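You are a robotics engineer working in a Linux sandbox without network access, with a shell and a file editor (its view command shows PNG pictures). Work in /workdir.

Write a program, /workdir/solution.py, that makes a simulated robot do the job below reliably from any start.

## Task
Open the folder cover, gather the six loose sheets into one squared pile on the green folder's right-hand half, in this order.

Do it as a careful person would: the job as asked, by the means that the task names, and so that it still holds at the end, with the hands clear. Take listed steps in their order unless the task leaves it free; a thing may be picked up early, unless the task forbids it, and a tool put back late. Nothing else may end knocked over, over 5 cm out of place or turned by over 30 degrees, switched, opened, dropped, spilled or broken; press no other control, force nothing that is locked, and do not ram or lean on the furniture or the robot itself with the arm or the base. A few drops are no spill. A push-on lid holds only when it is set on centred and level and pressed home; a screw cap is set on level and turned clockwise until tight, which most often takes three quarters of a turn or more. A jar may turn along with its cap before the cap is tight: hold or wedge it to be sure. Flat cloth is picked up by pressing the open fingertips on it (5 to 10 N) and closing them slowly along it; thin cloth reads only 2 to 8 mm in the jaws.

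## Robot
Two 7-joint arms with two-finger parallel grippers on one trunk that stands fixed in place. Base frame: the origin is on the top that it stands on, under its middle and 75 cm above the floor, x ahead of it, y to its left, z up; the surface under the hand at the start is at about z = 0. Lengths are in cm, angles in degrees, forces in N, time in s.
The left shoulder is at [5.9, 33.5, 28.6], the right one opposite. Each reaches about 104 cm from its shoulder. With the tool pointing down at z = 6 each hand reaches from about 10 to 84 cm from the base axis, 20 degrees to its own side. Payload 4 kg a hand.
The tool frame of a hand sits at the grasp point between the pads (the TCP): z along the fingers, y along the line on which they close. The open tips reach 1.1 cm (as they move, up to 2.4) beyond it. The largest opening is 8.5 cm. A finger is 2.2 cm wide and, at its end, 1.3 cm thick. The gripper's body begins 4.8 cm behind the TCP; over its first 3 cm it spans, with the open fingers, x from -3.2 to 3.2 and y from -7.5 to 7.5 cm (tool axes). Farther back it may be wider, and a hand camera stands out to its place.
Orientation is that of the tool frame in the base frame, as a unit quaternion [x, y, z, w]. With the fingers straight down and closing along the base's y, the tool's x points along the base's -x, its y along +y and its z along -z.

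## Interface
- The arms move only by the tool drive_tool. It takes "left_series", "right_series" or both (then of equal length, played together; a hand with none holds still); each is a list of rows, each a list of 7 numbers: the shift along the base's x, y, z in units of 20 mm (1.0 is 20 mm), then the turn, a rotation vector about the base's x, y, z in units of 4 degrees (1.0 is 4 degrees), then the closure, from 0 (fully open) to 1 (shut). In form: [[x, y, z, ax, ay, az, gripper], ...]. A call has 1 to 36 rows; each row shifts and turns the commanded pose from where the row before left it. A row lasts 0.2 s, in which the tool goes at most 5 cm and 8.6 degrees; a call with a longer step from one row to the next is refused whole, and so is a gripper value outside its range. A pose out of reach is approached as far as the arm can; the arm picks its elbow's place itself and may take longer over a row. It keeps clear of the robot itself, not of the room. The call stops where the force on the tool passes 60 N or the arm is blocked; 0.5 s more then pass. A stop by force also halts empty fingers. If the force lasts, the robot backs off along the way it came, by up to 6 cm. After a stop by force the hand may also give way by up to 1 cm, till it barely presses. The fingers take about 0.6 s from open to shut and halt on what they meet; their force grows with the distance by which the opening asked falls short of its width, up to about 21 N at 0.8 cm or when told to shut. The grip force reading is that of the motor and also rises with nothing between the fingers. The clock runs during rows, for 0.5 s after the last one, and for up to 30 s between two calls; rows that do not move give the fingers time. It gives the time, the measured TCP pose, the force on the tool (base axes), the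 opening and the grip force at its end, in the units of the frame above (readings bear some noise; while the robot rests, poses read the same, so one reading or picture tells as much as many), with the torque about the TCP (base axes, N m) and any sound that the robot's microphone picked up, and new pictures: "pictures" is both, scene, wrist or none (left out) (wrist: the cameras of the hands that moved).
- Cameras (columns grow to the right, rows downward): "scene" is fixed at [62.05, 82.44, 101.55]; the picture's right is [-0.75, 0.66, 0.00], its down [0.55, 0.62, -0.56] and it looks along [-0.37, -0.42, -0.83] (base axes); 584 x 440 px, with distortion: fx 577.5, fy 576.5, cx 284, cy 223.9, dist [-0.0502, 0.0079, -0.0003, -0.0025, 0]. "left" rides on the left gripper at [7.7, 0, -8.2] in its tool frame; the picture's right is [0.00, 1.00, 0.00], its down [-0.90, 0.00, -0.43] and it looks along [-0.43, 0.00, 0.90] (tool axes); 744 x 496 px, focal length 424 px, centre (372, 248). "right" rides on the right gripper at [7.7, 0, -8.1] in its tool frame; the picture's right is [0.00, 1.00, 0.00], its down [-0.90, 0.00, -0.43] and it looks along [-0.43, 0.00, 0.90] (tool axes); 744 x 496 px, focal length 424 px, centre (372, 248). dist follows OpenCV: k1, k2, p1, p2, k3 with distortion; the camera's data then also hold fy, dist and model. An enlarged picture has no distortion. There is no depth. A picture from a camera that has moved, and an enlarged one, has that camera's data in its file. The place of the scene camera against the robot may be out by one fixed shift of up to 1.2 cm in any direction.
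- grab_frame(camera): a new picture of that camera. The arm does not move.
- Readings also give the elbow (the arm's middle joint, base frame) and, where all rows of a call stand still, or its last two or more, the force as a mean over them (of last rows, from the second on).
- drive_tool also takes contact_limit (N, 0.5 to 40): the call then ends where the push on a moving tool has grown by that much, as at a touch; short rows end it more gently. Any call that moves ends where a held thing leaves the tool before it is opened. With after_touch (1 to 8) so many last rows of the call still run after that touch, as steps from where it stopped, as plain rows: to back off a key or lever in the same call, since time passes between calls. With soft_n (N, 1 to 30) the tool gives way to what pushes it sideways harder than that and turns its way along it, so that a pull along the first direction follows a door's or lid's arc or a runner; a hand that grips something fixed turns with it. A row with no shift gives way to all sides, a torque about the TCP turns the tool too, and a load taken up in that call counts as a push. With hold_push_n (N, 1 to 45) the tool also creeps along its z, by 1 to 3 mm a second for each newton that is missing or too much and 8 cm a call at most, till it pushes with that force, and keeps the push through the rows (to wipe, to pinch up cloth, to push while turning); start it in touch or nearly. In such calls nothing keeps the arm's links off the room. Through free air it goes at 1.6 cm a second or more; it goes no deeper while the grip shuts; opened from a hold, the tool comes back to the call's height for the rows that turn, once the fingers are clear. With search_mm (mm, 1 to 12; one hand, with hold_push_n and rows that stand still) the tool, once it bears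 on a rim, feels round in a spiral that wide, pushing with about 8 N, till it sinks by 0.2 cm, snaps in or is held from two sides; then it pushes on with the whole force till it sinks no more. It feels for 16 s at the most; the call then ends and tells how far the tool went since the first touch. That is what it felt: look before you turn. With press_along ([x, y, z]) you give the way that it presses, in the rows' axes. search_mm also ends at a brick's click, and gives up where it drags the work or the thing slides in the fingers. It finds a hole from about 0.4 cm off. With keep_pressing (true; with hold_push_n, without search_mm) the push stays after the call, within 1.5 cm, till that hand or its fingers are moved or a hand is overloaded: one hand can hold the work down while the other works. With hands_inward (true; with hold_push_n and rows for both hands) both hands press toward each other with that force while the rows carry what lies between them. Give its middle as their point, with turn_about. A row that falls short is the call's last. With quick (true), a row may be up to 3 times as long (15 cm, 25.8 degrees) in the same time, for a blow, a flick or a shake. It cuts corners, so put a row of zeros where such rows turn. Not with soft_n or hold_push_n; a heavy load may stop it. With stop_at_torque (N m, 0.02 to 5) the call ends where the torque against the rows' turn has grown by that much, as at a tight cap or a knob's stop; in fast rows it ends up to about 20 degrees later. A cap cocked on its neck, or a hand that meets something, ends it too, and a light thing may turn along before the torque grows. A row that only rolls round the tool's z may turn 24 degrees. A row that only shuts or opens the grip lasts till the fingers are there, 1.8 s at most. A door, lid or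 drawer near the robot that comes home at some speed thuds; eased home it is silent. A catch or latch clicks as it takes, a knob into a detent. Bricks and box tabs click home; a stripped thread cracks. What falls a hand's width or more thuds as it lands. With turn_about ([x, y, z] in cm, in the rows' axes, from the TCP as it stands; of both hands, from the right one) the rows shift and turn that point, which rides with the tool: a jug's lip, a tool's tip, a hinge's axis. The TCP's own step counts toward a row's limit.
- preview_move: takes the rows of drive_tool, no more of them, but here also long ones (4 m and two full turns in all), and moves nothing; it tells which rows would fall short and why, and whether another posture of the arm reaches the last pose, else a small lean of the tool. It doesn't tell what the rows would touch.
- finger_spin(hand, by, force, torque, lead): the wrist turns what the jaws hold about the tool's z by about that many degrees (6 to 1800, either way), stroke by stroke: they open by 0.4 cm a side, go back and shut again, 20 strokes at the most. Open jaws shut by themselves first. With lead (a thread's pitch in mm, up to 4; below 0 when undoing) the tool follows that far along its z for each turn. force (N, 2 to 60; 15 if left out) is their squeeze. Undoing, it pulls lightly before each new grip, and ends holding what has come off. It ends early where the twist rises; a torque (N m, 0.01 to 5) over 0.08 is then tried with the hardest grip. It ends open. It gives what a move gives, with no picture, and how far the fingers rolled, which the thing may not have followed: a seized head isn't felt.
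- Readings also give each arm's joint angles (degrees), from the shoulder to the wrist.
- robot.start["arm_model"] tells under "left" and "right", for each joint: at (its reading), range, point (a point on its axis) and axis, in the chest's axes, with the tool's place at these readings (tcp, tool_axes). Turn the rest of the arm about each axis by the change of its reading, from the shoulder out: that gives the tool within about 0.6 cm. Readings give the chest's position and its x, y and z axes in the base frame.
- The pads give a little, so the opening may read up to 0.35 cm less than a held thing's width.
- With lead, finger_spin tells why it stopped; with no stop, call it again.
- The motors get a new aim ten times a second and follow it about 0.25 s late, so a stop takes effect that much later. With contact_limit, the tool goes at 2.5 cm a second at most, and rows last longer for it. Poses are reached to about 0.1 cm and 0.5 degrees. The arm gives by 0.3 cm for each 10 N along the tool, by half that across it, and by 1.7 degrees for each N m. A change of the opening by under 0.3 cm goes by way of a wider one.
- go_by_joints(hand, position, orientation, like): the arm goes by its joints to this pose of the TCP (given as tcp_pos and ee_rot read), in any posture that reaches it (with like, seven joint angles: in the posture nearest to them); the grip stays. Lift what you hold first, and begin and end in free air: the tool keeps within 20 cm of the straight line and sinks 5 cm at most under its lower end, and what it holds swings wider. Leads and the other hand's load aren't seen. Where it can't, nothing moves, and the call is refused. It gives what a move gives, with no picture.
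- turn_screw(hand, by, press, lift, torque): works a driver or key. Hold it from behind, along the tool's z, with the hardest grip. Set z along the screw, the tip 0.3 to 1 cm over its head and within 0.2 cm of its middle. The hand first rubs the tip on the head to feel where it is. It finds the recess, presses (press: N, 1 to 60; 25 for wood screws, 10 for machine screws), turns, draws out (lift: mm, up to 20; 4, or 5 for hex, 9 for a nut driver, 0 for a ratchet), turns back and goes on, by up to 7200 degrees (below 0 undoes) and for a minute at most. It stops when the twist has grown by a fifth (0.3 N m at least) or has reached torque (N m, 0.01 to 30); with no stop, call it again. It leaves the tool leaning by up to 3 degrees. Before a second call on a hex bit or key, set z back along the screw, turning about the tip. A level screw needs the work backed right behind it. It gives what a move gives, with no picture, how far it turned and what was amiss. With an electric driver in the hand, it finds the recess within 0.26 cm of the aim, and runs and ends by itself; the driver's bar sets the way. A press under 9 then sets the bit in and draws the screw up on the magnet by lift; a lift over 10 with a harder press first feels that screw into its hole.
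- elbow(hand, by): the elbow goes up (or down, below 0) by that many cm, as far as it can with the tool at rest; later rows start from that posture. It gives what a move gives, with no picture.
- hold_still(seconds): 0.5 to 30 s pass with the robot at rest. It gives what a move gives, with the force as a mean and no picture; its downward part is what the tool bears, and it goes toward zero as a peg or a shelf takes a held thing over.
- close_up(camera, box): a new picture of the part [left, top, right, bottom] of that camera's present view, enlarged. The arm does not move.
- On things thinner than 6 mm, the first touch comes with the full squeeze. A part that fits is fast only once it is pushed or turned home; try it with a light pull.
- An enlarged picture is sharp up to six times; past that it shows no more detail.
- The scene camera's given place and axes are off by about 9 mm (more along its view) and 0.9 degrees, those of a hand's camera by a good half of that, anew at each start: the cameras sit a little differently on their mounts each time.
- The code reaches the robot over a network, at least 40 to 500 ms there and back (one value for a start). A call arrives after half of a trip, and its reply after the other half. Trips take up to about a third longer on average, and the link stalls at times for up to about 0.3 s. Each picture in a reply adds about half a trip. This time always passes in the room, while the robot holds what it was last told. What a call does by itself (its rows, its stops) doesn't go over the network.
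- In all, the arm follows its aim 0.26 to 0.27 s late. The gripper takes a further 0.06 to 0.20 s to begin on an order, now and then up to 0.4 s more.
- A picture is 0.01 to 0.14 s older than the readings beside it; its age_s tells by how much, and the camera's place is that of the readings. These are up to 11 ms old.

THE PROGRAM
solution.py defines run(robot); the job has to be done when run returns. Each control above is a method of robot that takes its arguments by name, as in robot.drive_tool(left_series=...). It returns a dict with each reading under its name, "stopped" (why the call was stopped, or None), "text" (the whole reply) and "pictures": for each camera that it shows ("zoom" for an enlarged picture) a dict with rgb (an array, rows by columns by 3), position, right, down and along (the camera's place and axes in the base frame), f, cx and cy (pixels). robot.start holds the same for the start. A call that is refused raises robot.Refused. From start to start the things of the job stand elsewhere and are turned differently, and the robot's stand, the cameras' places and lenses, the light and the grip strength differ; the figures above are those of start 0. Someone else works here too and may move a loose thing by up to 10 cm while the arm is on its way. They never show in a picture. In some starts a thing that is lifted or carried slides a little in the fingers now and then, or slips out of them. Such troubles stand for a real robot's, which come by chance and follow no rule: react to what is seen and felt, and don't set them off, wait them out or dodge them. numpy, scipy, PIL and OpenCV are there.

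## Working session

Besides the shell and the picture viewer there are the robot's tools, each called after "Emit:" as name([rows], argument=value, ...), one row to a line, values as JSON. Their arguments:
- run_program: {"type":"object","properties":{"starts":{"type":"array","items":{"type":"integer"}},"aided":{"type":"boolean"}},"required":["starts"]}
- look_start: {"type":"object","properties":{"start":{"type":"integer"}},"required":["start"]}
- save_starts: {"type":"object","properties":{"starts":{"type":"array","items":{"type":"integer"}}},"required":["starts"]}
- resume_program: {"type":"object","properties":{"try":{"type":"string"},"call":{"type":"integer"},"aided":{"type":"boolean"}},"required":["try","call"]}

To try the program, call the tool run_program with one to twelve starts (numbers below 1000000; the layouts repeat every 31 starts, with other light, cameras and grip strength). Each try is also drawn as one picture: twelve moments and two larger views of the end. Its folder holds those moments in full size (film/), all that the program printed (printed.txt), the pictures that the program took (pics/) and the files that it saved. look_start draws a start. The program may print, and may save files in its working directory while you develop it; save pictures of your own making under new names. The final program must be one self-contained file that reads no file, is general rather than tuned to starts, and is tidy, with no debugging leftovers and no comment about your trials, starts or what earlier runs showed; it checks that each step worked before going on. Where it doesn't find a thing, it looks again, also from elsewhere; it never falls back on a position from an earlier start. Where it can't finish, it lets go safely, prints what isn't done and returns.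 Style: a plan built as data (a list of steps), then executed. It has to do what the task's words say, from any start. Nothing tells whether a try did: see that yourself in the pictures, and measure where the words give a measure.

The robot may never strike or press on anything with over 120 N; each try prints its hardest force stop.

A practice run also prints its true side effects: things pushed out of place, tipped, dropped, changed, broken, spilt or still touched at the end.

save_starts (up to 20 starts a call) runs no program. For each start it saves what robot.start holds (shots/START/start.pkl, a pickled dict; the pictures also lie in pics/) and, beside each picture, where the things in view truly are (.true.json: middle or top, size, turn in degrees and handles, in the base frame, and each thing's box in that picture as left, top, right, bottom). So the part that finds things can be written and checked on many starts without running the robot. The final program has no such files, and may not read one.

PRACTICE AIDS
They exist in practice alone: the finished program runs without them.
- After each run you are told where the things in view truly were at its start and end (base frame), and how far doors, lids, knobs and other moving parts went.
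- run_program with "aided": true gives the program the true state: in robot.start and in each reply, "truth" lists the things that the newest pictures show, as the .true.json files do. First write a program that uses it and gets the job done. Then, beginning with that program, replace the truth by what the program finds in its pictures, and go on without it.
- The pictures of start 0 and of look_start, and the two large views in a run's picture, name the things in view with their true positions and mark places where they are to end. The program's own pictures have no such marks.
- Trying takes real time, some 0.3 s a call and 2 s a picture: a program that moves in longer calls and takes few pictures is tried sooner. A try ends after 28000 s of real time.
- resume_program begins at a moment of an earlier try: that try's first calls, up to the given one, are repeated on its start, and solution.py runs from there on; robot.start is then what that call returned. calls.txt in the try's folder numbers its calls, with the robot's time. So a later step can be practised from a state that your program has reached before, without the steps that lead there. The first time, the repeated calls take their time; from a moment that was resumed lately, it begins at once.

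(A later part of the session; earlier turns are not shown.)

```bash
cd /workdir && ls -la . dev && cat solution.py && cat dev/motion.py
```

```text
.:
total 32
drwxr-xr-x  7 agent agent 4096 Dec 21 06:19 .
drwxr-xr-x 22 root  root  4096 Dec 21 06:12 ..
drwxr-xr-x  2 agent agent 4096 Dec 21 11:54 dev
drwxr-xr-x  2 agent agent 4096 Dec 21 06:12 pics
drwxr-xr-x 92 agent agent 4096 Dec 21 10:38 runs
drwxr-xr-x 33 agent agent 4096 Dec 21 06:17 shots
-rw-r--r--  1 agent agent  559 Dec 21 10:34 solution.py
drwxr-xr-x  3 agent agent 4096 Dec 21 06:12 start0

dev:
total 27068
drwxr-xr-x 2 agent agent     4096 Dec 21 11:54 .
drwxr-xr-x 7 agent agent     4096 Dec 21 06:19 ..
-rw-r--r-- 1 agent agent     2986 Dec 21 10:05 aid.py
-rw-r--r-- 1 agent agent      557 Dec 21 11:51 at.py
-rw-r--r-- 1 agent agent     2192 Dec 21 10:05 check.py
-rw-r--r-- 1 agent agent      970 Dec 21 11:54 chroma.py
-rw-r--r-- 1 agent agent      869 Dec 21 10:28 cl.py
-rw-r--r-- 1 agent agent       10 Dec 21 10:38 counter
-rw-r--r-- 1 agent agent     2886 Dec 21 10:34 exp1.py
-rw-r--r-- 1 agent agent     5436 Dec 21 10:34 fake.py
-rw-r--r-- 1 agent agent    18558 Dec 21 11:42 joints0.txt
-rw-r--r-- 1 agent agent    15730 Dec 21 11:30 joints1.txt
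-rw-r--r-- 1 agent agent    15626 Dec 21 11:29 joints2.txt
-rw-r--r-- 1 agent agent    13484 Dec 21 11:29 joints3.txt
-rw-r--r-- 1 agent agent    13684 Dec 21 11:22 joints4.txt
-rw-r--r-- 1 agent agent    14316 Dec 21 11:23 joints5.txt
-rw-r--r-- 1 agent agent    14446 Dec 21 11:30 joints6.txt
-rw-r--r-- 1 agent agent    14115 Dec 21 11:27 joints7.txt
-rw-r--r-- 1 agent agent    14930 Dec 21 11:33 joints8.txt
-rw-r--r-- 1 agent agent    12655 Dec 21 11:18 joints9.txt
-rw-r--r-- 1 agent agent     2672 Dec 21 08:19 kin.py
-rwxr-xr-x 1 agent agent      234 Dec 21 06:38 lg.sh
-rw-r--r-- 1 agent agent     2945 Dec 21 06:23 lib0.py
-rw-r--r-- 1 agent agent    13898 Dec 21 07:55 lib1.py
-rw-r--r-- 1 agent agent    10151 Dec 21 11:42 log0.txt
-rw-r--r-- 1 agent agent     8052 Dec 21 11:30 log1.txt
-rw-r--r-- 1 agent agent     8711 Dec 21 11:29 log2.txt
-rw-r--r-- 1 agent agent     6746 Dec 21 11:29 log3.txt
-rw-r--r-- 1 agent agent     6778 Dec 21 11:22 log4.txt
-rw-r--r-- 1 agent agent     7240 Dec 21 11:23 log5.txt
-rw-r--r-- 1 agent agent     7442 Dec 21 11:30 log6.txt
-rw-r--r-- 1 agent agent     7180 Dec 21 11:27 log7.txt
-rw-r--r-- 1 agent agent     8515 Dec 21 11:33 log8.txt
-rw-r--r-- 1 agent agent    15550 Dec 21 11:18 log9.txt
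-rw-r--r-- 1 agent agent  3995370 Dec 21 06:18 m0.png
-rw-r--r-- 1 agent agent  4184501 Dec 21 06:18 m1.png
-rw-r--r-- 1 agent agent      694 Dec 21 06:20 mont.py
-rw-r--r-- 1 agent agent     8264 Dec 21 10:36 motion.py
-rw-r--r-- 1 agent agent     5959 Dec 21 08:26 motion_v1.py
-rw-r--r-- 1 agent agent     7125 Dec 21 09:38 motion_v2.py
-rw-r--r-- 1 agent agent     2396 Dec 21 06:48 plan.py
-rw-r--r-- 1 agent agent 15507036 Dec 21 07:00 rep.pkl
-rw-r--r-- 1 agent agent     6825 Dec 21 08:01 skills.py
-rw-r--r-- 1 agent agent     1069 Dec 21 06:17 tab.py
-rw-r--r-- 1 agent agent      849 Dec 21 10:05 truth_eyes.py
-rw-r--r-- 1 agent agent  2348022 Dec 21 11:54 v.png
-rw-r--r-- 1 agent agent  1214222 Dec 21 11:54 v2.png
-rw-r--r-- 1 agent agent    13544 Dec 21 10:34 work.py
-rw-r--r-- 1 agent agent    11350 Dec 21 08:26 work_v1.py
-rw-r--r-- 1 agent agent    12236 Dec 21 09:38 work_v2.py
-rw-r--r-- 1 agent agent    13027 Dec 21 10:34 work_v3.py
for _f in ('motion','aid','truth_eyes','work','exp1'): exec(open('/workdir/dev/%s.py'%_f).read())
def run(robot):
    k=ticket(); setlog(k)
    class S(str): pass
    P['order']=[S(x) for x in (('side','diag','side','diag') if k%2 else ('diag','side','diag','side'))]
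    P['drag']=(3,5)[k//2%2]
    j=Job(Rec(robot,k)); a=j.arms; shp(a,'start'); fol(a,'start')
    j.sweep()
    for _ in range(3):
        j.place_folder(); j.open_cover(); see(a)
        if T(a,'folder cover')['now']>150: break
    j.square(); j.enter(); trial(j); j.centre_pile(P['drag'])
import re
import numpy as np
import cv2
from itertools import zip_longest
from scipy.spatial.transform import Rotation as Rot

L, R = 'left', 'right'
SHOULDER = {L: np.array([6.0, 33.0, 28.6]), R: np.array([6.0, -33.0, 28.6])}
UPPER_ARM, FOREARM, HAND = 42.1, 31.4, 31.0
DOWN = [0, 0, -1]
FIELDS = dict(z=2, yaw=3, lean=4, roll=5, grip=6)


class Trouble(Exception):
    """A step did not go as planned."""


def unit(angle):
    return np.array([np.cos(np.radians(angle)), np.sin(np.radians(angle))])


def heading(v):
    return float(np.degrees(np.arctan2(v[1], v[0])))


def wrap(angle, period=360):
    return (angle + period / 2) % period - period / 2


def orient(yaw, lean=0.0, roll=0.0):
    """Fingers down; the hand camera stands out towards -unit(yaw)."""
    return Rot.from_euler('ZYX', [yaw, 180 + lean, roll], degrees=True)


def gap(grip):
    return float(np.interp(grip, [0, .25, .5, .75, 1], [8.53, 6.51, 4.39, 2.24, 0.0]))


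def tip(grip):
    """How far the fingertips reach beyond the TCP."""
    return float(np.interp(grip, [0, .25, .5, .75, 1], [1.05, 1.78, 2.22, 2.42, 2.42]))


def least_rows(a, b):
    return int(np.ceil(max(np.linalg.norm((b - a)[:3]) / 4, np.linalg.norm((b - a)[3:6]) / 8)))


def row(a, b):
    spin = (orient(*b[3:6]) * orient(*a[3:6]).inv()).as_rotvec(degrees=True)
    return [*map(float, (b - a)[:3] / 2), *map(float, spin / 4), float(np.clip(b[6], 0, 1))]


class Arms:
    """Turns waypoints into rows. A waypoint is a dict: at (place), by (shift), z, yaw, lean, roll,
    grip, and rows (the least number of rows to spend on it)."""

    def __init__(self, robot):
        self.robot = robot
        self.last = robot.start if 'left_tcp_pos' in robot.start else robot.hold_still(seconds=0.5)
        self.aim = {hand: np.array([0, 0, 0, 0, 0, 0, 1 - self.last[hand + '_opening'] / 8.53]) for hand in (L, R)}
        for hand in (L, R):
            self.resync(hand)

    def place(self, hand):
        return np.array(self.last[hand + '_tcp_pos'], float)

    def turn(self, hand):
        return Rot.from_quat(self.last[hand + '_ee_rot'])

    def force(self, hand):
        return np.array(self.last[hand + '_contact_force'], float)

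    def resync(self, hand):
        yaw, lean, roll = (self.turn(hand) * orient(0).inv()).as_euler('ZYX', degrees=True)
        aim = self.aim[hand]
        aim[:6] = [*self.place(hand), aim[3] + wrap(yaw - aim[3]), lean, -roll]

    @staticmethod
    def target(now, point):
        new = now.copy()
        at = point.get('at', ())
        new[:len(at)] = at
        by = point.get('by', ())
        new[:len(by)] += by
        for name, index in FIELDS.items():
            new[index] = point.get(name, new[index])
        if 'yaw' in point:
            new[3] = now[3] + wrap(new[3] - now[3])
        return new

    def move(self, left=(), right=(), **options):
        """Plays both lists of waypoints in step."""
        ways = {hand: way for hand, way in ((L, left), (R, right)) if len(way)}
        poses = {hand: [self.aim[hand]] for hand in ways}
        for points in zip_longest(*ways.values(), fillvalue={}):
            legs = {hand: (poses[hand][-1], self.target(poses[hand][-1], point)) for hand, point in zip(ways, points)}
            count = max([point.get('rows', 1) for point in points] + [least_rows(a, b) for a, b in legs.values()])
            for hand, (a, b) in legs.items():
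                poses[hand] += list(np.linspace(a, b, count + 1)[1:])
        done, total = 0, len(poses[hand]) - 1
        while done < total:
            part = {hand: poses[hand][done:done + 37] for hand in ways}
            self.last = self.robot.drive_tool(
                **{hand + '_series': [row(a, b) for a, b in zip(way, way[1:])] for hand, way in part.items()}, **options)
            stopped, short = self.last['stopped'] or '', 'out of reach' in self.last['text']
            brushed = re.search(r'row (\d+).*held thing left', stopped)
            done += int(brushed[1]) if brushed else 36
            for hand in ways:
                self.aim[hand] = poses[hand][min(done, total)].copy()
                if stopped or short:
                    self.resync(hand)
                elif 'hold_push_n' in options:
                    self.aim[hand][2] = self.place(hand)[2] - 0.03 * options['hold_push_n']
            if brushed:     # paper that slips off a finger ends the call: take up the way again
                print('BRUSHED', stopped[:40])
                for hand in ways:
                    rest = np.array(poses[hand][min(done, total):])
                    if 'hold_push_n' in options:
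                        rest[:, 2] += self.aim[hand][2] - rest[0, 2]
                    poses[hand] = [*np.linspace(self.aim[hand], rest[0], 3), *rest[1:]]
                done, total = 0, len(poses[hand]) - 1
            elif short or stopped:
                print('SHORT' if short else 'STOP', stopped[:150], [l for l in self.last['text'].split('\n') if 'reach' in l], {h: self.aim[h].round(1) for h in ways})
                return

    def one(self, hand, way, **options):
        return self.move(**{hand: way}, **options)

    def lead_in(self, goal):
        """Takes the left hand along most of a long way in a line, where a swing would bulge out over the desk."""
        now = self.aim[L][:2]
        share = 1 - 18 / max(np.linalg.norm(goal - now), 1)
        if share > 0.3:
            via = now + (goal - now) * share
            swing = heading(via - SHOULDER[L][:2]) - heading(now - SHOULDER[L][:2])
            self.one(L, [dict(at=[max(via[0], 33), via[1]], yaw=self.aim[L][3] + swing)])

    def travel(self, **points):
        """Goes through free air to a waypoint for each hand, arriving with the elbow where it is clear
        of the room. A hand that finds its way barred lets the other go first."""
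        waiting = list(points)
        for _ in range(2 * len(points) - 1):
            hand = waiting.pop(0)
            new = self.target(self.aim[hand], points[hand])
            turn = orient(*new[3:6])
            if hand == L:
                self.lead_in(new[:2])
            try:
                self.last = self.robot.go_by_joints(hand=hand, position=new[:3].tolist(), orientation=turn.as_quat().tolist(),
                                                    like=posture(hand, new[:3], turn))
                self.resync(hand)
            except self.robot.Refused as e:
                print('REFUSED', hand, new, e)
                waiting.append(hand)
            if not waiting:
                return
        self.move(**{hand: [points[hand]] for hand in waiting})


def posture(hand, place, turn):
    """Joint angles for a pose. The right upper arm points across to the left, away
    from what stands beside its shoulder; the left elbow is uppermost."""
    mirror = np.diag([1, 1 if hand == R else -1, 1])
    tool = Rot.from_matrix(mirror @ turn.as_matrix() @ mirror)
    wrist = mirror @ (place - SHOULDER[hand]) - tool.apply([0, 0, HAND])
    span = np.linalg.norm(wrist)
    axis = wrist / span
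    side = np.cross([0, 0, 1], axis) / np.hypot(*axis[:2])
    along = min((span ** 2 + UPPER_ARM ** 2 - FOREARM ** 2) / (2 * span), UPPER_ARM)
    elbows = [axis * along + np.sqrt(UPPER_ARM ** 2 - along ** 2) * (unit(a) @ [np.cross(axis, side), side])
              for a in (range(0, 81) if hand == R else [0])]
    elbow = min(elbows, key=lambda e: abs(heading(e) - 83))

    def pointing(v):
        return [heading(v), np.degrees(np.arctan2(np.hypot(*v[:2]), v[2]))]

    first = pointing(elbow)
    upper = Rot.from_euler('ZY', first, degrees=True)
    second = pointing(upper.inv().apply(wrist - elbow))
    third = ((upper * Rot.from_euler('ZY', second, degrees=True)).inv() * tool).as_euler('ZYZ', degrees=True)
    joints = (*first, -second[0], second[1], -third[0], third[1], 180 - third[2])
    return [float(wrap(q)) for q in joints]


def toe(point, outward, tilt, grip, side, **more):
    """The waypoint that puts the inner tip edge of the lower finger at this point."""
    yaw = outward - 90 * side
    offset = orient(yaw, 0, tilt * side).apply([0, side * gap(grip) / 2, tip(grip)])
    return dict(at=np.asarray(point, float) - offset, yaw=yaw, lean=0, roll=tilt * side, grip=grip, **more)
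```

```bash
cd /workdir && cat dev/work.py
```

```text
SHEET = np.array([29.7, 21.0])
FOLDER = np.array([30.8, 24.5])     # along the spine, across it
FOLDER_YAW = -100.0                  # from spine to free edge, once the folder is in its place
PILE_YAW = 0.0
HOVER = 9.0
UPRIGHT = dict(lean=0, roll=0)
SIDES = ((R, -1), (L, 1))
P = dict(first=(12, 5, 1), second=(0,), narrow=0.7, step=0.7, force=12, af=12, over=0.15, xover=0.6, lean=2, slow=1, turn=10, rate=0.9, arch=14.1, carry=6, under=True, drag=4, grab=(2, 4), inset=4.5)


class Job:
    def __init__(self, robot):
        self.arms = Arms(robot)
        self.eyes = Eyes(self.arms)
        self.pile_spot = self.base_spot = None

    # ---- small moves
    def rise(self, z=HOVER):
        low = {hand: [dict(z=z)] for hand in (L, R) if self.arms.aim[hand][2] < z - 0.3}
        if low:
            self.arms.move(**low)

    def park(self):
        self.arms.travel(right=dict(at=[17, 0, 16], yaw=-180, **UPRIGHT)); elb(self.arms, 'parked')

    def land(self, spots, grip=0.0, surface=0.0, force=4):
        """Sets the fingertips of each hand down at its (place, yaw, lean) and lets them bear on the surface."""
        z = tip(grip) + surface
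        poses = {hand: dict(at=[*place, HOVER], yaw=yaw, lean=lean, roll=0, grip=grip) for hand, (place, yaw, lean) in spots.items()}
        self.arms.travel(**poses)
        self.arms.move(**{hand: [dict(pose, z=z + 0.8, rows=4), dict(z=z + 0.25, rows=2)] for hand, pose in poses.items()})
        self.slide(force, **{hand: [dict(rows=5)] for hand in spots})

    def slide(self, force, **ways):
        self.arms.move(**ways, hold_push_n=force, press_along=DOWN)

    # ---- making room
    def sweep(self):
        arms = self.arms
        points = self.eyes.paper()
        middle = (points.min(0) + points.max(0)) / 2
        self.pile_spot = np.array([36, np.clip(middle[1] - 4, 5, 10)])
        self.base_spot = self.pile_spot + [-3, 33]
        if arms.last['right_joint angles'][5] < 0:
            arms.travel(right=dict(z=40))
        spot = self.eyes.paper_end(-1, middle[0])
        hand = L if spot[1] > -12.5 else R
        if hand == L:
            self.park()
        self.land({hand: (spot, -90, 0)}, surface=0.1)
        self.slide(3, **{hand: [dict(at=[self.pile_spot[0] + 2, spot[1] + 11], rows=12)]})
        self.rise()
        shp(arms, 'drawn in')
        points = self.eyes.paper()
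        x = points[:, 0].mean()
        if hand == L:
            arms.travel(left=dict(at=[x, 30, HOVER]))
        ends = {hand: self.eyes.paper_end(side, x) for hand, side in SIDES}
        self.land({hand: (ends[hand], -90, 0) for hand in ends}, surface=0.1)
        near = np.array([ends[R][0], np.clip(self.pile_spot[1] - 12, ends[R][1], ends[R][1] + 12)])
        self.slide(3, right=[dict(at=near, rows=22)], left=[dict(at=near + [0, 27])])
        self.rise()
        shp(arms, 'pressed')
        centre, yaw = self.eyes.folder()
        short = self.eyes.paper()[:, 1].max() + 5 - centre[1] + FOLDER / 2 @ abs(unit(yaw))
        if short > 0:
            self.steer_folder(centre, centre + [0, short + 1], 0, None)
        self.align(90, 2.5)

    def steer_folder(self, centre, goal, by, via):
        """Slides the folder to the goal. On the way the hand stirs it round: a sliding thing is easily turned."""
        out = centre - SHOULDER[L][:2]
        offset = out / np.linalg.norm(out) * np.clip(26.5 - np.linalg.norm(out), 0, 9)
        if np.linalg.norm(offset) > 3:
            by = 0
        by += np.sign(by) * min(6, 2 + abs(by) / 10) * (abs(by) > 4)
        yaw = -150 - by / 2
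        self.land({L: (centre + offset, yaw, 0)}, surface=0.45, force=P['turn'])
        offset = Rot.from_euler('z', by, degrees=True).apply([*offset, 0])[:2]
        way = []
        if abs(by) > 4:
            way.append(dict(at=via, rows=int(np.linalg.norm(via - centre) / 1.5) + 2))
            count = int(abs(by) / P['rate'] / 2) + 6
            way += [dict(at=via + [1.5, 3.5] * unit(45 * i), yaw=yaw + by * i / count) for i in range(count + 1)]
            centre = via
        way.append(dict(at=goal + offset, yaw=yaw + by, rows=int(np.linalg.norm(goal - centre) / 1.5) + 3))
        self.slide(P['turn'], left=way)
        self.rise()
        fol(self.arms, 'steered by %.0f' % by)

    def place_folder(self):
        via = np.array([31.5, max(47, self.eyes.paper()[:, 1].max() + 24.5)])
        for _ in range(6):
            centre, yaw = self.eyes.folder()
            by = wrap(FOLDER_YAW - yaw)
            if np.linalg.norm(self.base_spot - centre) < 1.5 and abs(by) <= 4:
                return
            self.steer_folder(centre, self.base_spot, by, via)

    # ---- the cover
    def open_cover(self, tilt=10):
        arms = self.arms
        centre, yaw = self.eyes.folder()
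        out, along = unit(yaw), unit(yaw + 90)
        hinge = centre - out * FOLDER[1] / 2
        grip, near, far = 0.5, -11, 5

        def arc(offset, radius, angle):
            return np.array([*(hinge + along * offset + out * radius * unit(angle)[0]), 0.3 + radius * unit(angle)[1]])

        def lifter(point, tilt, **more):
            return toe(point, yaw, tilt, grip, 1, **more)

        def receiver(radius, angle, grip):
            return dict(at=arc(far, radius, angle), yaw=yaw - 90, grip=grip, roll=np.interp(angle, [70, 90, 150], [20, 0, -22]))

        edge = hinge + out * 25.8 + along * near
        self.land({L: (hinge - out * 2.3 + along * (near + 8), yaw, 0)}, force=5)
        arms.travel(right=lifter([*edge, HOVER - 2], tilt)); elb(arms, 'lifter')
        arms.one(L, [dict(rows=2)], hold_push_n=5, keep_pressing=True)
        hinge = hinge - out * 1.2
        arms.one(R, [lifter([*edge, 0.8], tilt, rows=4), lifter([*edge, 0.3], tilt, rows=2)])
        self.slide(2, right=[dict(rows=5), dict(by=-out * 3.0, rows=14), dict(rows=2)])
        fol(arms, 'in')
        arms.one(R, [dict(by=[*(-out * 0.1), 1.0], rows=6), dict(rows=2)])
        fol(arms, 'up')
        if arms.force(R)[:2] @ out < 1.5:
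            arms.resync(L)
            arms.move([dict(by=[*-out, 8])], [dict(by=[*(out * 2), 6])])
            return False
        point = arms.place(R) + arms.turn(R).apply([0, gap(grip) / 2, tip(grip)])
        hinge = hinge + out * ((point[:2] - hinge) @ out - 23.95)
        for angle, radius, tilt in ((3, 23.55, 16), (5, 23.35, 23), (10, 23.0, 31), (18, 22.6, 36)):
            arms.one(R, [lifter(arc(near, radius, angle), tilt, rows=4)]); elb(arms, 'tilted')
            fol(arms, 'minded')
        arms.resync(L)
        arms.one(L, [dict(by=[*-out, 3]), dict(at=[*(hinge - out * 6 + along * far), 20]),
                     dict(at=[*(hinge - out * 2 + along * far), 34], yaw=yaw - 90, grip=0.3)])
        arms.one(R, [lifter(arc(near, 22.2, angle), 32 + angle / 5) for angle in range(25, 71, 5)]); elb(arms, '70'); fol(arms, '70')
        arms.one(L, [receiver(31, 70, 0.3), receiver(23.5, 70, 0.3), receiver(23.5, 70, 0.55), dict(rows=2)])
        arms.one(R, [dict(by=[*(out * 3.5), 3.5]), dict(by=[*(out * 15), 0], roll=15)])
        arms.one(L, [receiver(23.5, angle, 0.55) for angle in range(75, 156, 5)]
                 + [toe(arc(far, 22.8, angle), yaw + 180, 22, 0.55, -1) for angle in (163, 168, 172, 175, 177, 178.5)])
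        arms.one(L, [dict(by=-out * 1.8, rows=6), dict(by=[0, 0, 6], roll=-10), dict(z=12, roll=0), dict(at=hinge)])
        fol(arms, 'open')
        return True

    # ---- squaring
    def fences(self, centre, axis, half):
        """The hands stand as two fences on either side of the paper, leaning a little towards it."""
        self.land({hand: (centre + side * unit(axis) * (half + 1.1), axis + 90 - 90 * side, -P['lean']) for hand, side in SIDES}, force=6)

    def squeeze(self, axis, stages, force=None):
        """Moves both fences through stages (centre, half of their distance, grip, rows)."""
        ways = {hand: [dict()] for hand in (L, R)}
        before = self.arms.aim[L][6]
        for centre, half, grip, rows in stages:
            for hand, side in SIDES:
                ways[hand].append(dict(at=centre + side * unit(axis) * (half + 1.1), by=[0, 0, tip(grip) - tip(before)], grip=grip, rows=rows))
            before = grip
        self.slide(force or P['force'], **ways)

    def approach(self, centre, axis, half):
        travel = max(np.linalg.norm(self.arms.place(hand)[:2] - centre - side * unit(axis) * (half + 1.1)) for hand, side in SIDES)
        return [(centre, half, 0, int(travel / P['step']) + 2)]

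    def stroke(self, centre, axis, size, slack):
        """The fingers of both fences part along a circle: this turns each sheet to within slack degrees of square."""
        def wide(grip):
            return gap(grip) / 2 + 0.8
        radius = np.hypot((size + wide(0) * unit(slack)[1]) / unit(slack)[0] - P['over'], wide(0))
        grips = np.linspace(P['narrow'], 0, 9)
        halves = np.sqrt(radius ** 2 - np.array([wide(g) for g in grips]) ** 2)
        self.squeeze(axis, [(centre, halves[0] + 0.5, 0, 3)], 4)
        self.arms.move(**{hand: [dict(z=tip(grips[0]) + 0.3, rows=2), dict(grip=grips[0], rows=3), dict(rows=2)] for hand in (L, R)})
        self.squeeze(axis, [(centre, halves[0] + 0.5, grips[0], 5)]
                     + [(centre, half, grip, P['slow']) for half, grip in zip(halves, grips)] + [(centre, halves[-1], 0, 2)])

    def let_go(self, axis, by=1.0):
        self.slide(4, **{hand: [dict(by=side * unit(axis) * by, rows=4)] for hand, side in SIDES})
        self.rise()

    def extent(self, axis):
        axes = np.array([unit(axis), unit(axis + 90)])
        points = self.eyes.paper() @ axes.T
        across = (points[:, 1].min() + points[:, 1].max()) / 2
        near = points[abs(points[:, 1] - across) < 7, 0]
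        return np.array([(near.min() + near.max()) / 2, across]) @ axes, np.ptp(near) / 2

    def align(self, axis, play, slacks=()):
        size = SHEET[int(abs(axis) > 45)] / 2
        centre, half = self.extent(axis)
        self.fences(centre, axis, half + 1.3)
        goal = centre + unit(axis) * np.clip((self.pile_spot - centre) @ unit(axis), -3 - half + size, 3 + half - size)
        half = min(half, size + play) if play > 0 else size + play
        self.squeeze(axis, self.approach(goal, axis, half) + [(goal, half, 0, 2)], P['af']); shp(self.arms, 'closed %d/%.1f' % (axis, play)); hg(self.arms, axis)
        for slack in slacks:
            self.stroke(goal, axis, size, slack); shp(self.arms, 'stroke %d/%d' % (axis, slack)); hg(self.arms, axis)
        self.let_go(axis)
        self.pile = goal

    def square(self):
        self.align(0, 1.8)
        self.align(90, 2.5, P['first'])
        self.align(0, -P['xover'])
        self.align(90, 1.0, P['second'])
        shp(self.arms, 'free')

    # ---- onto the folder
    def enter(self):
        arms = self.arms
        centre, yaw = self.eyes.base()
        out, along = unit(yaw), unit(yaw + 90)
        corner = centre + out * FOLDER[1] / 2 + along * FOLDER[0] / 2
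        u, v = unit(PILE_YAW), unit(PILE_YAW + 90)
        entry = corner - u * (SHEET[0] / 2 - P['inset']) - v * SHEET[1] / 2
        depth = min(3.5, 20.5 * np.tan(np.radians(PILE_YAW - yaw - 90)))
        pile, angle = pilepose(arms)
        self.fences(pile, PILE_YAW, 16.5)
        self.squeeze(PILE_YAW, self.approach(pile, PILE_YAW, 14.85))
        start = pile - u * (14.85 - P['arch'] + 0.1)
        self.squeeze(PILE_YAW, [(start, P['arch'], 0, 6), (start, P['arch'], 0, 2)]); rel(arms, 'arched')
        for shift, tag in ((-1.5, 'near'), (depth, 'entered')):
            self.squeeze(PILE_YAW, self.approach(entry + v * shift, PILE_YAW, P['arch'] + 0.2), P['carry']); rel(arms, tag)
        self.let_go(PILE_YAW, 1.4); rel(arms, 'flat')

    def slip_under(self):
        arms = self.arms
        centre, yaw = self.eyes.base()
        pile, angle = pilepose(arms)
        goal, goal_yaw = pile + unit(angle + 90) * 4.9, angle - 90

        def spot(centre, yaw):
            return centre - unit(yaw) * 15.5 + unit(yaw + 90) * 3
        arms.travel(left=dict(at=[*spot(centre, yaw), HOVER], yaw=yaw + 180))
        self.land({R: (pile - unit(angle + 90) * 9.2, angle - 90, 0)}, surface=0.3, force=8)
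        arms.one(R, [dict(rows=2)], hold_push_n=8, keep_pressing=True)
        self.land({L: (spot(centre, yaw), yaw + 180, 0)}, surface=0.3, force=8)
        first = centre + unit(angle - 90) * 3
        self.slide(10, left=[dict(at=spot(first, yaw), rows=5), dict(at=spot(goal, goal_yaw), yaw=goal_yaw + 180, rows=22), dict()]); rel(arms, 'under')
        arms.resync(R)
        self.rise(); rel(arms, 'released')

    def centre_pile(self, force):
        arms = self.arms
        centre, yaw = self.eyes.base()
        pile, angle = pilepose(arms)

        def spot(c, a):
            return c - unit(a) * P['grab'][0] - unit(a + 90) * P['grab'][1]
        self.land({L: (centre - unit(yaw) * 16.5 + unit(yaw + 90) * 3, yaw + 180, 0)}, surface=0.3, force=8)
        arms.one(L, [dict(rows=2)], hold_push_n=12, keep_pressing=True)
        self.land({R: (spot(pile, angle), angle - 90, 0)}, surface=0.55)
        rows = int(np.linalg.norm(centre - pile) / 0.6) + 3
        self.slide(force, right=[dict(rows=2), dict(at=spot(centre, yaw + 90), yaw=yaw, rows=rows), dict()])
        arms.resync(L)
        self.rise(); rel(arms, 'dragged')

    def transfer(self):
        self.enter()
        if P['under']:
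            self.slip_under()
        self.centre_pile(P['drag'])
        self.centre_pile(P['drag'])
        self.park(); rel(self.arms, 'end')
```

```bash
cd /workdir && cat dev/aid.py dev/truth_eyes.py dev/exp1.py dev/cl.py
```

```text
import builtins,fcntl,time
_LOG=[None]
def print(*a,**k):
    if _LOG[0] is None: builtins.print(*a,**k)
    else:
        with open(_LOG[0],'a') as f: builtins.print(*a,**k,file=f)
def ticket(name='counter'):
    with open('/workdir/dev/'+name,'a+') as f:
        fcntl.flock(f,fcntl.LOCK_EX); f.seek(0); n=len(f.read()); f.write('x')
    return n
def setlog(k): builtins.print('log',k); _LOG[0]='/workdir/dev/log%s.txt'%k; open(_LOG[0],'w').close()
np.set_printoptions(precision=2,suppress=True,linewidth=200)
KNOWN={}
def T(b,name): return KNOWN[name]
def see(b,cam='scene'):
    o=b.robot.grab_frame(camera=cam); b.truth=o.get('truth') or []
    for t in b.truth: KNOWN[t['name']]=t
    return o['pictures'][cam]
def sheetpose(t):
    c=np.array(t['corners'])[:,:2]; e=[c[1]-c[0]+c[2]-c[3],c[2]-c[1]+c[3]-c[0]]; e=max(e,key=np.linalg.norm)
    return c.mean(0),wrap(heading(e),180)
def papers(b): return [t for t in b.truth if t['name']=='sheet of paper']
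def shp(b,tag):
    see(b); print(tag,'t%.0f'%b.last['time_s'],' '.join('(%.2f %.2f a%.1f z%.1f)'%(*sheetpose(t)[0],sheetpose(t)[1],t['top_z']) for t in papers(b)))
def fol(b,tag):
    see(b); c=T(b,'folder cover'); f=T(b,'green folder'); print(tag,'t%.0f'%b.last['time_s'],'cover',c['now'],'base',f['centre'][:2],f['yaw'],f['tilt'],'FL',b.force(L),'FR',b.force(R))
def rel(b,tag):
    see(b); f=T(b,'green folder'); c0=np.array(f['centre'][:2]); a=unit(f['yaw']+90); v=unit(f['yaw']+180); o=[]
    for t in papers(b):
        c,al=sheetpose(t); o.append('(%.2f %.2f a%.1f z%.1f-%.1f)'%((c-c0)@a,(c-c0)@v,(al-f['yaw'])%180-90,np.array(t['corners'])[:,2].min(),t['top_z']))
    print(tag,'t%.0f'%b.last['time_s'],'F',f['centre'][:2],f['yaw'],' '.join(o))
def allcorners(b): return np.array([t['corners'] for t in papers(b)])[...,:2].reshape(-1,2)
def extent(b,na):
    see(b); C=allcorners(b); n=unit(na); t=unit(na+90); u=C@n; v=C@t
    return n*(u.max()+u.min())/2+t*(v.max()+v.min())/2,np.ptp(u)
def pilepose(b):
    see(b); P=[sheetpose(t) for t in papers(b)]
    return np.mean([p[0] for p in P],0),np.mean([p[1] for p in P])
def folderpose(b):
    see(b); f=T(b,'green folder'); return np.array(f['centre'][:2]),f['yaw']
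def elb(b,tag): print('   ',tag,'t%.0f'%b.last['time_s'],'R',b.place(R),np.round(b.last['right_joint angles']),'L',b.place(L),np.round(b.last['left_joint angles']))

def hg(b,axis): print('      half meas %.2f cmd %.2f'%((b.place(L)-b.place(R))[:2]@unit(axis)/2-1.1,(b.aim[L]-b.aim[R])[:2]@unit(axis)/2-1.1),'F',b.force(L),b.force(R))
class Rec:
    def __init__(s,robot,k): s._r=robot; s._f='/workdir/dev/joints%s.txt'%k; open(s._f,'w').close()
    def __getattr__(s,n):
        f=getattr(s._r,n)
        if n not in ('drive_tool','go_by_joints','elbow'): return f
        def g(**k):
            o=f(**k)
            with open(s._f,'a') as h: h.write(' '.join(map(str,[o['time_s'],int(n=='drive_tool'),*o['left_joint angles'],*o['right_joint angles']]))+'\n')
            return o
        return g
class Eyes:
    def __init__(s,arms): s.b=arms
    def folder(s): return folderpose(s.b)
    def base(s): return folderpose(s.b)
    def paper(s):
        see(s.b); cs=[t['corners'] for t in papers(s.b)]
        if len(cs)<6:
            see(s.b,R); c2=[t['corners'] for t in papers(s.b)]; cs+=c2
        m=np.zeros((400,640),np.uint8)
        for c in cs: cv2.fillConvexPoly(m,np.round((np.array(c)[:,1::-1]+[60,0])*4).astype(np.int32),1)
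        s.m=m; return np.argwhere(m)/4-[0,60]
    def paper_end(s,side,x):
        m=s.m.copy(); c,y=s.folder(); q=np.array([c+unit(y)*a*13+unit(y+90)*b*16 for a,b in ((1,1),(1,-1),(-1,-1),(-1,1))])
        cv2.fillConvexPoly(m,np.round((q[:,::-1]+[60,0])*4).astype(np.int32),0)
        p=np.argwhere(cv2.erode(m,np.ones((52,22),np.uint8)))/4-[0,60]
        return p[np.argmax(side*p[:,1]-0.4*abs(p[:,0]-x))]
def trial(j):
    arms=j.arms
    centre,yaw=j.eyes.base(); pile,angle=pilepose(arms)
    u,v=unit(angle),unit(angle+90)
    def spot(c,y): return c-unit(y)*15.5+unit(y+90)*3
    def corner(c,y): return (c+unit(y)*12.25+unit(y+90)*15.4-pile)@np.array([u,v]).T
    def pose(k,y): return pile+k[0]*u+k[1]*v-unit(y)*12.25-unit(y+90)*15.4
    arms.travel(left=dict(at=[*spot(centre,yaw),HOVER],yaw=yaw+180))
    j.land({R:(pile-v*9.2,angle-90,0)},surface=0.3,force=8)
    arms.one(R,[dict(rows=2)],hold_push_n=10,keep_pressing=True)
    j.land({L:(spot(centre,yaw),yaw+180,0)},surface=0.3,force=8)
    see(arms); C0=np.array([t['corners'] for t in papers(arms)]); k0=corner(centre,yaw); y1=angle-90
    def go(k,y,rows=3):
        j.slide(10,left=[dict(at=spot(pose(k,y),y),yaw=y+180,rows=rows)])
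    def state(tag):
        c,y=j.eyes.base(); C=np.array([t['corners'] for t in papers(arms)])
        d=np.linalg.norm((C-C0)[...,:2],axis=2) if C.shape==C0.shape else np.zeros((6,4))
        z=max(t['top_z'] for t in papers(arms))
        return d.max(),'%s k%s y%.0f d%s z%.1f'%(tag,corner(c,y).round(1),y-y1,d.max(1).round(1),z)
    paths=dict(diag=[(k0,yaw),(k0+[0,-3],yaw),(np.array([15.4,-7]),y1)],
               side=[(k0,yaw),(k0+[0,-2],yaw),(np.array([16,k0[1]-3]),yaw),(np.array([16,k0[1]-6]),yaw),(np.array([15.4,-7]),y1)])
    for name in P['order']:
        w=paths[name]; pts=[]
        for (a,ya),(b,yb) in zip(w,w[1:]):
            n=int(np.ceil(np.linalg.norm(b-a)/2)); pts+=[(a+(b-a)*i/n,ya+(yb-ya)*i/n) for i in range(1,n+1)]
        base=state('')[0]; catches=0; prev=w[0]; worst=0
        for k,y in pts:
            go(k,y); d,t=state(name); worst=max(worst,d)
            for side in (1,-1,2):
                if d<base+0.5: break
                catches+=1; print('CATCH',t)
                if catches==1: j.arms.robot.close_up(camera='scene',box=zoombox(arms,[*(pile+k[0]*u+k[1]*v),0]))
                back=(prev[0]-k)/np.linalg.norm(prev[0]-k); lat=np.array([back[1],-back[0]])*side*1.2
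                go(k+back*3,y,4); base,t=state('  back'); print(t)
                j.slide(10,left=[dict(at=spot(pose(q,y),y),yaw=y+180,rows=3) for q in (k+back*3+lat,k+lat,k)]); d,t=state('  again'); print(t)
            prev=(k,y)
            if catches>5: break
        print('TRIAL',name,'catches',catches,'worst %.1f'%worst,state('end')[1])
        if name is P['order'][-1] or catches>5: break
        j.slide(10,left=[dict(at=spot(pose(k,y),y),yaw=y+180,rows=2) for k,y in pts[::-1][1:]+[w[0]]]); print(state('  out')[1])
    arms.resync(R); j.rise(); rel(arms,'released')
def zoombox(arms,p):
    pic=see(arms); d=np.array(p)-pic['position']; x=pic['cx']+pic['f']*(d@pic['right'])/(d@pic['along']); y=pic['cy']+pic['f']*(d@pic['down'])/(d@pic['along'])
    H,W=pic['rgb'].shape[:2]; l=int(np.clip(x-80,0,W-160)); t=int(np.clip(y-60,0,H-120)); return [l,t,l+160,t+120]
# compact log view: spreads instead of all sheets
import sys,re,numpy as np
full=sys.argv[1].split(',') if not sys.argv[1].isdigit() else []
for k in [a for a in sys.argv[1:] if a.isdigit()]:
    print('=== log',k)
    for l in open('/workdir/dev/log%s.txt'%k):
        l=l.rstrip()
        if l.startswith('    ') and 'half' not in full or l.startswith('BRUSHED') or l.startswith('minded'): continue
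        m=re.findall(r'\((-?[\d.]+) (-?[\d.]+) a(-?[\d.]+) z([-\d.]+)\)',l)
        if m and not any(l.startswith(f) for f in full):
            a=np.array([[float(x) for x in r[:3]]+[float(r[3].split('-')[-1])] for r in m])
            print(l[:l.index('(')],'x %.1f+%.2f y %.1f+%.2f a %.1f..%.1f z%.1f'%(a[:,0].min(),np.ptp(a[:,0]),a[:,1].min(),np.ptp(a[:,1]),a[:,2].min(),a[:,2].max(),a[:,3].max()), '' if len(m)==6 else 'n=%d'%len(m))
        else: print(l[:240])
```

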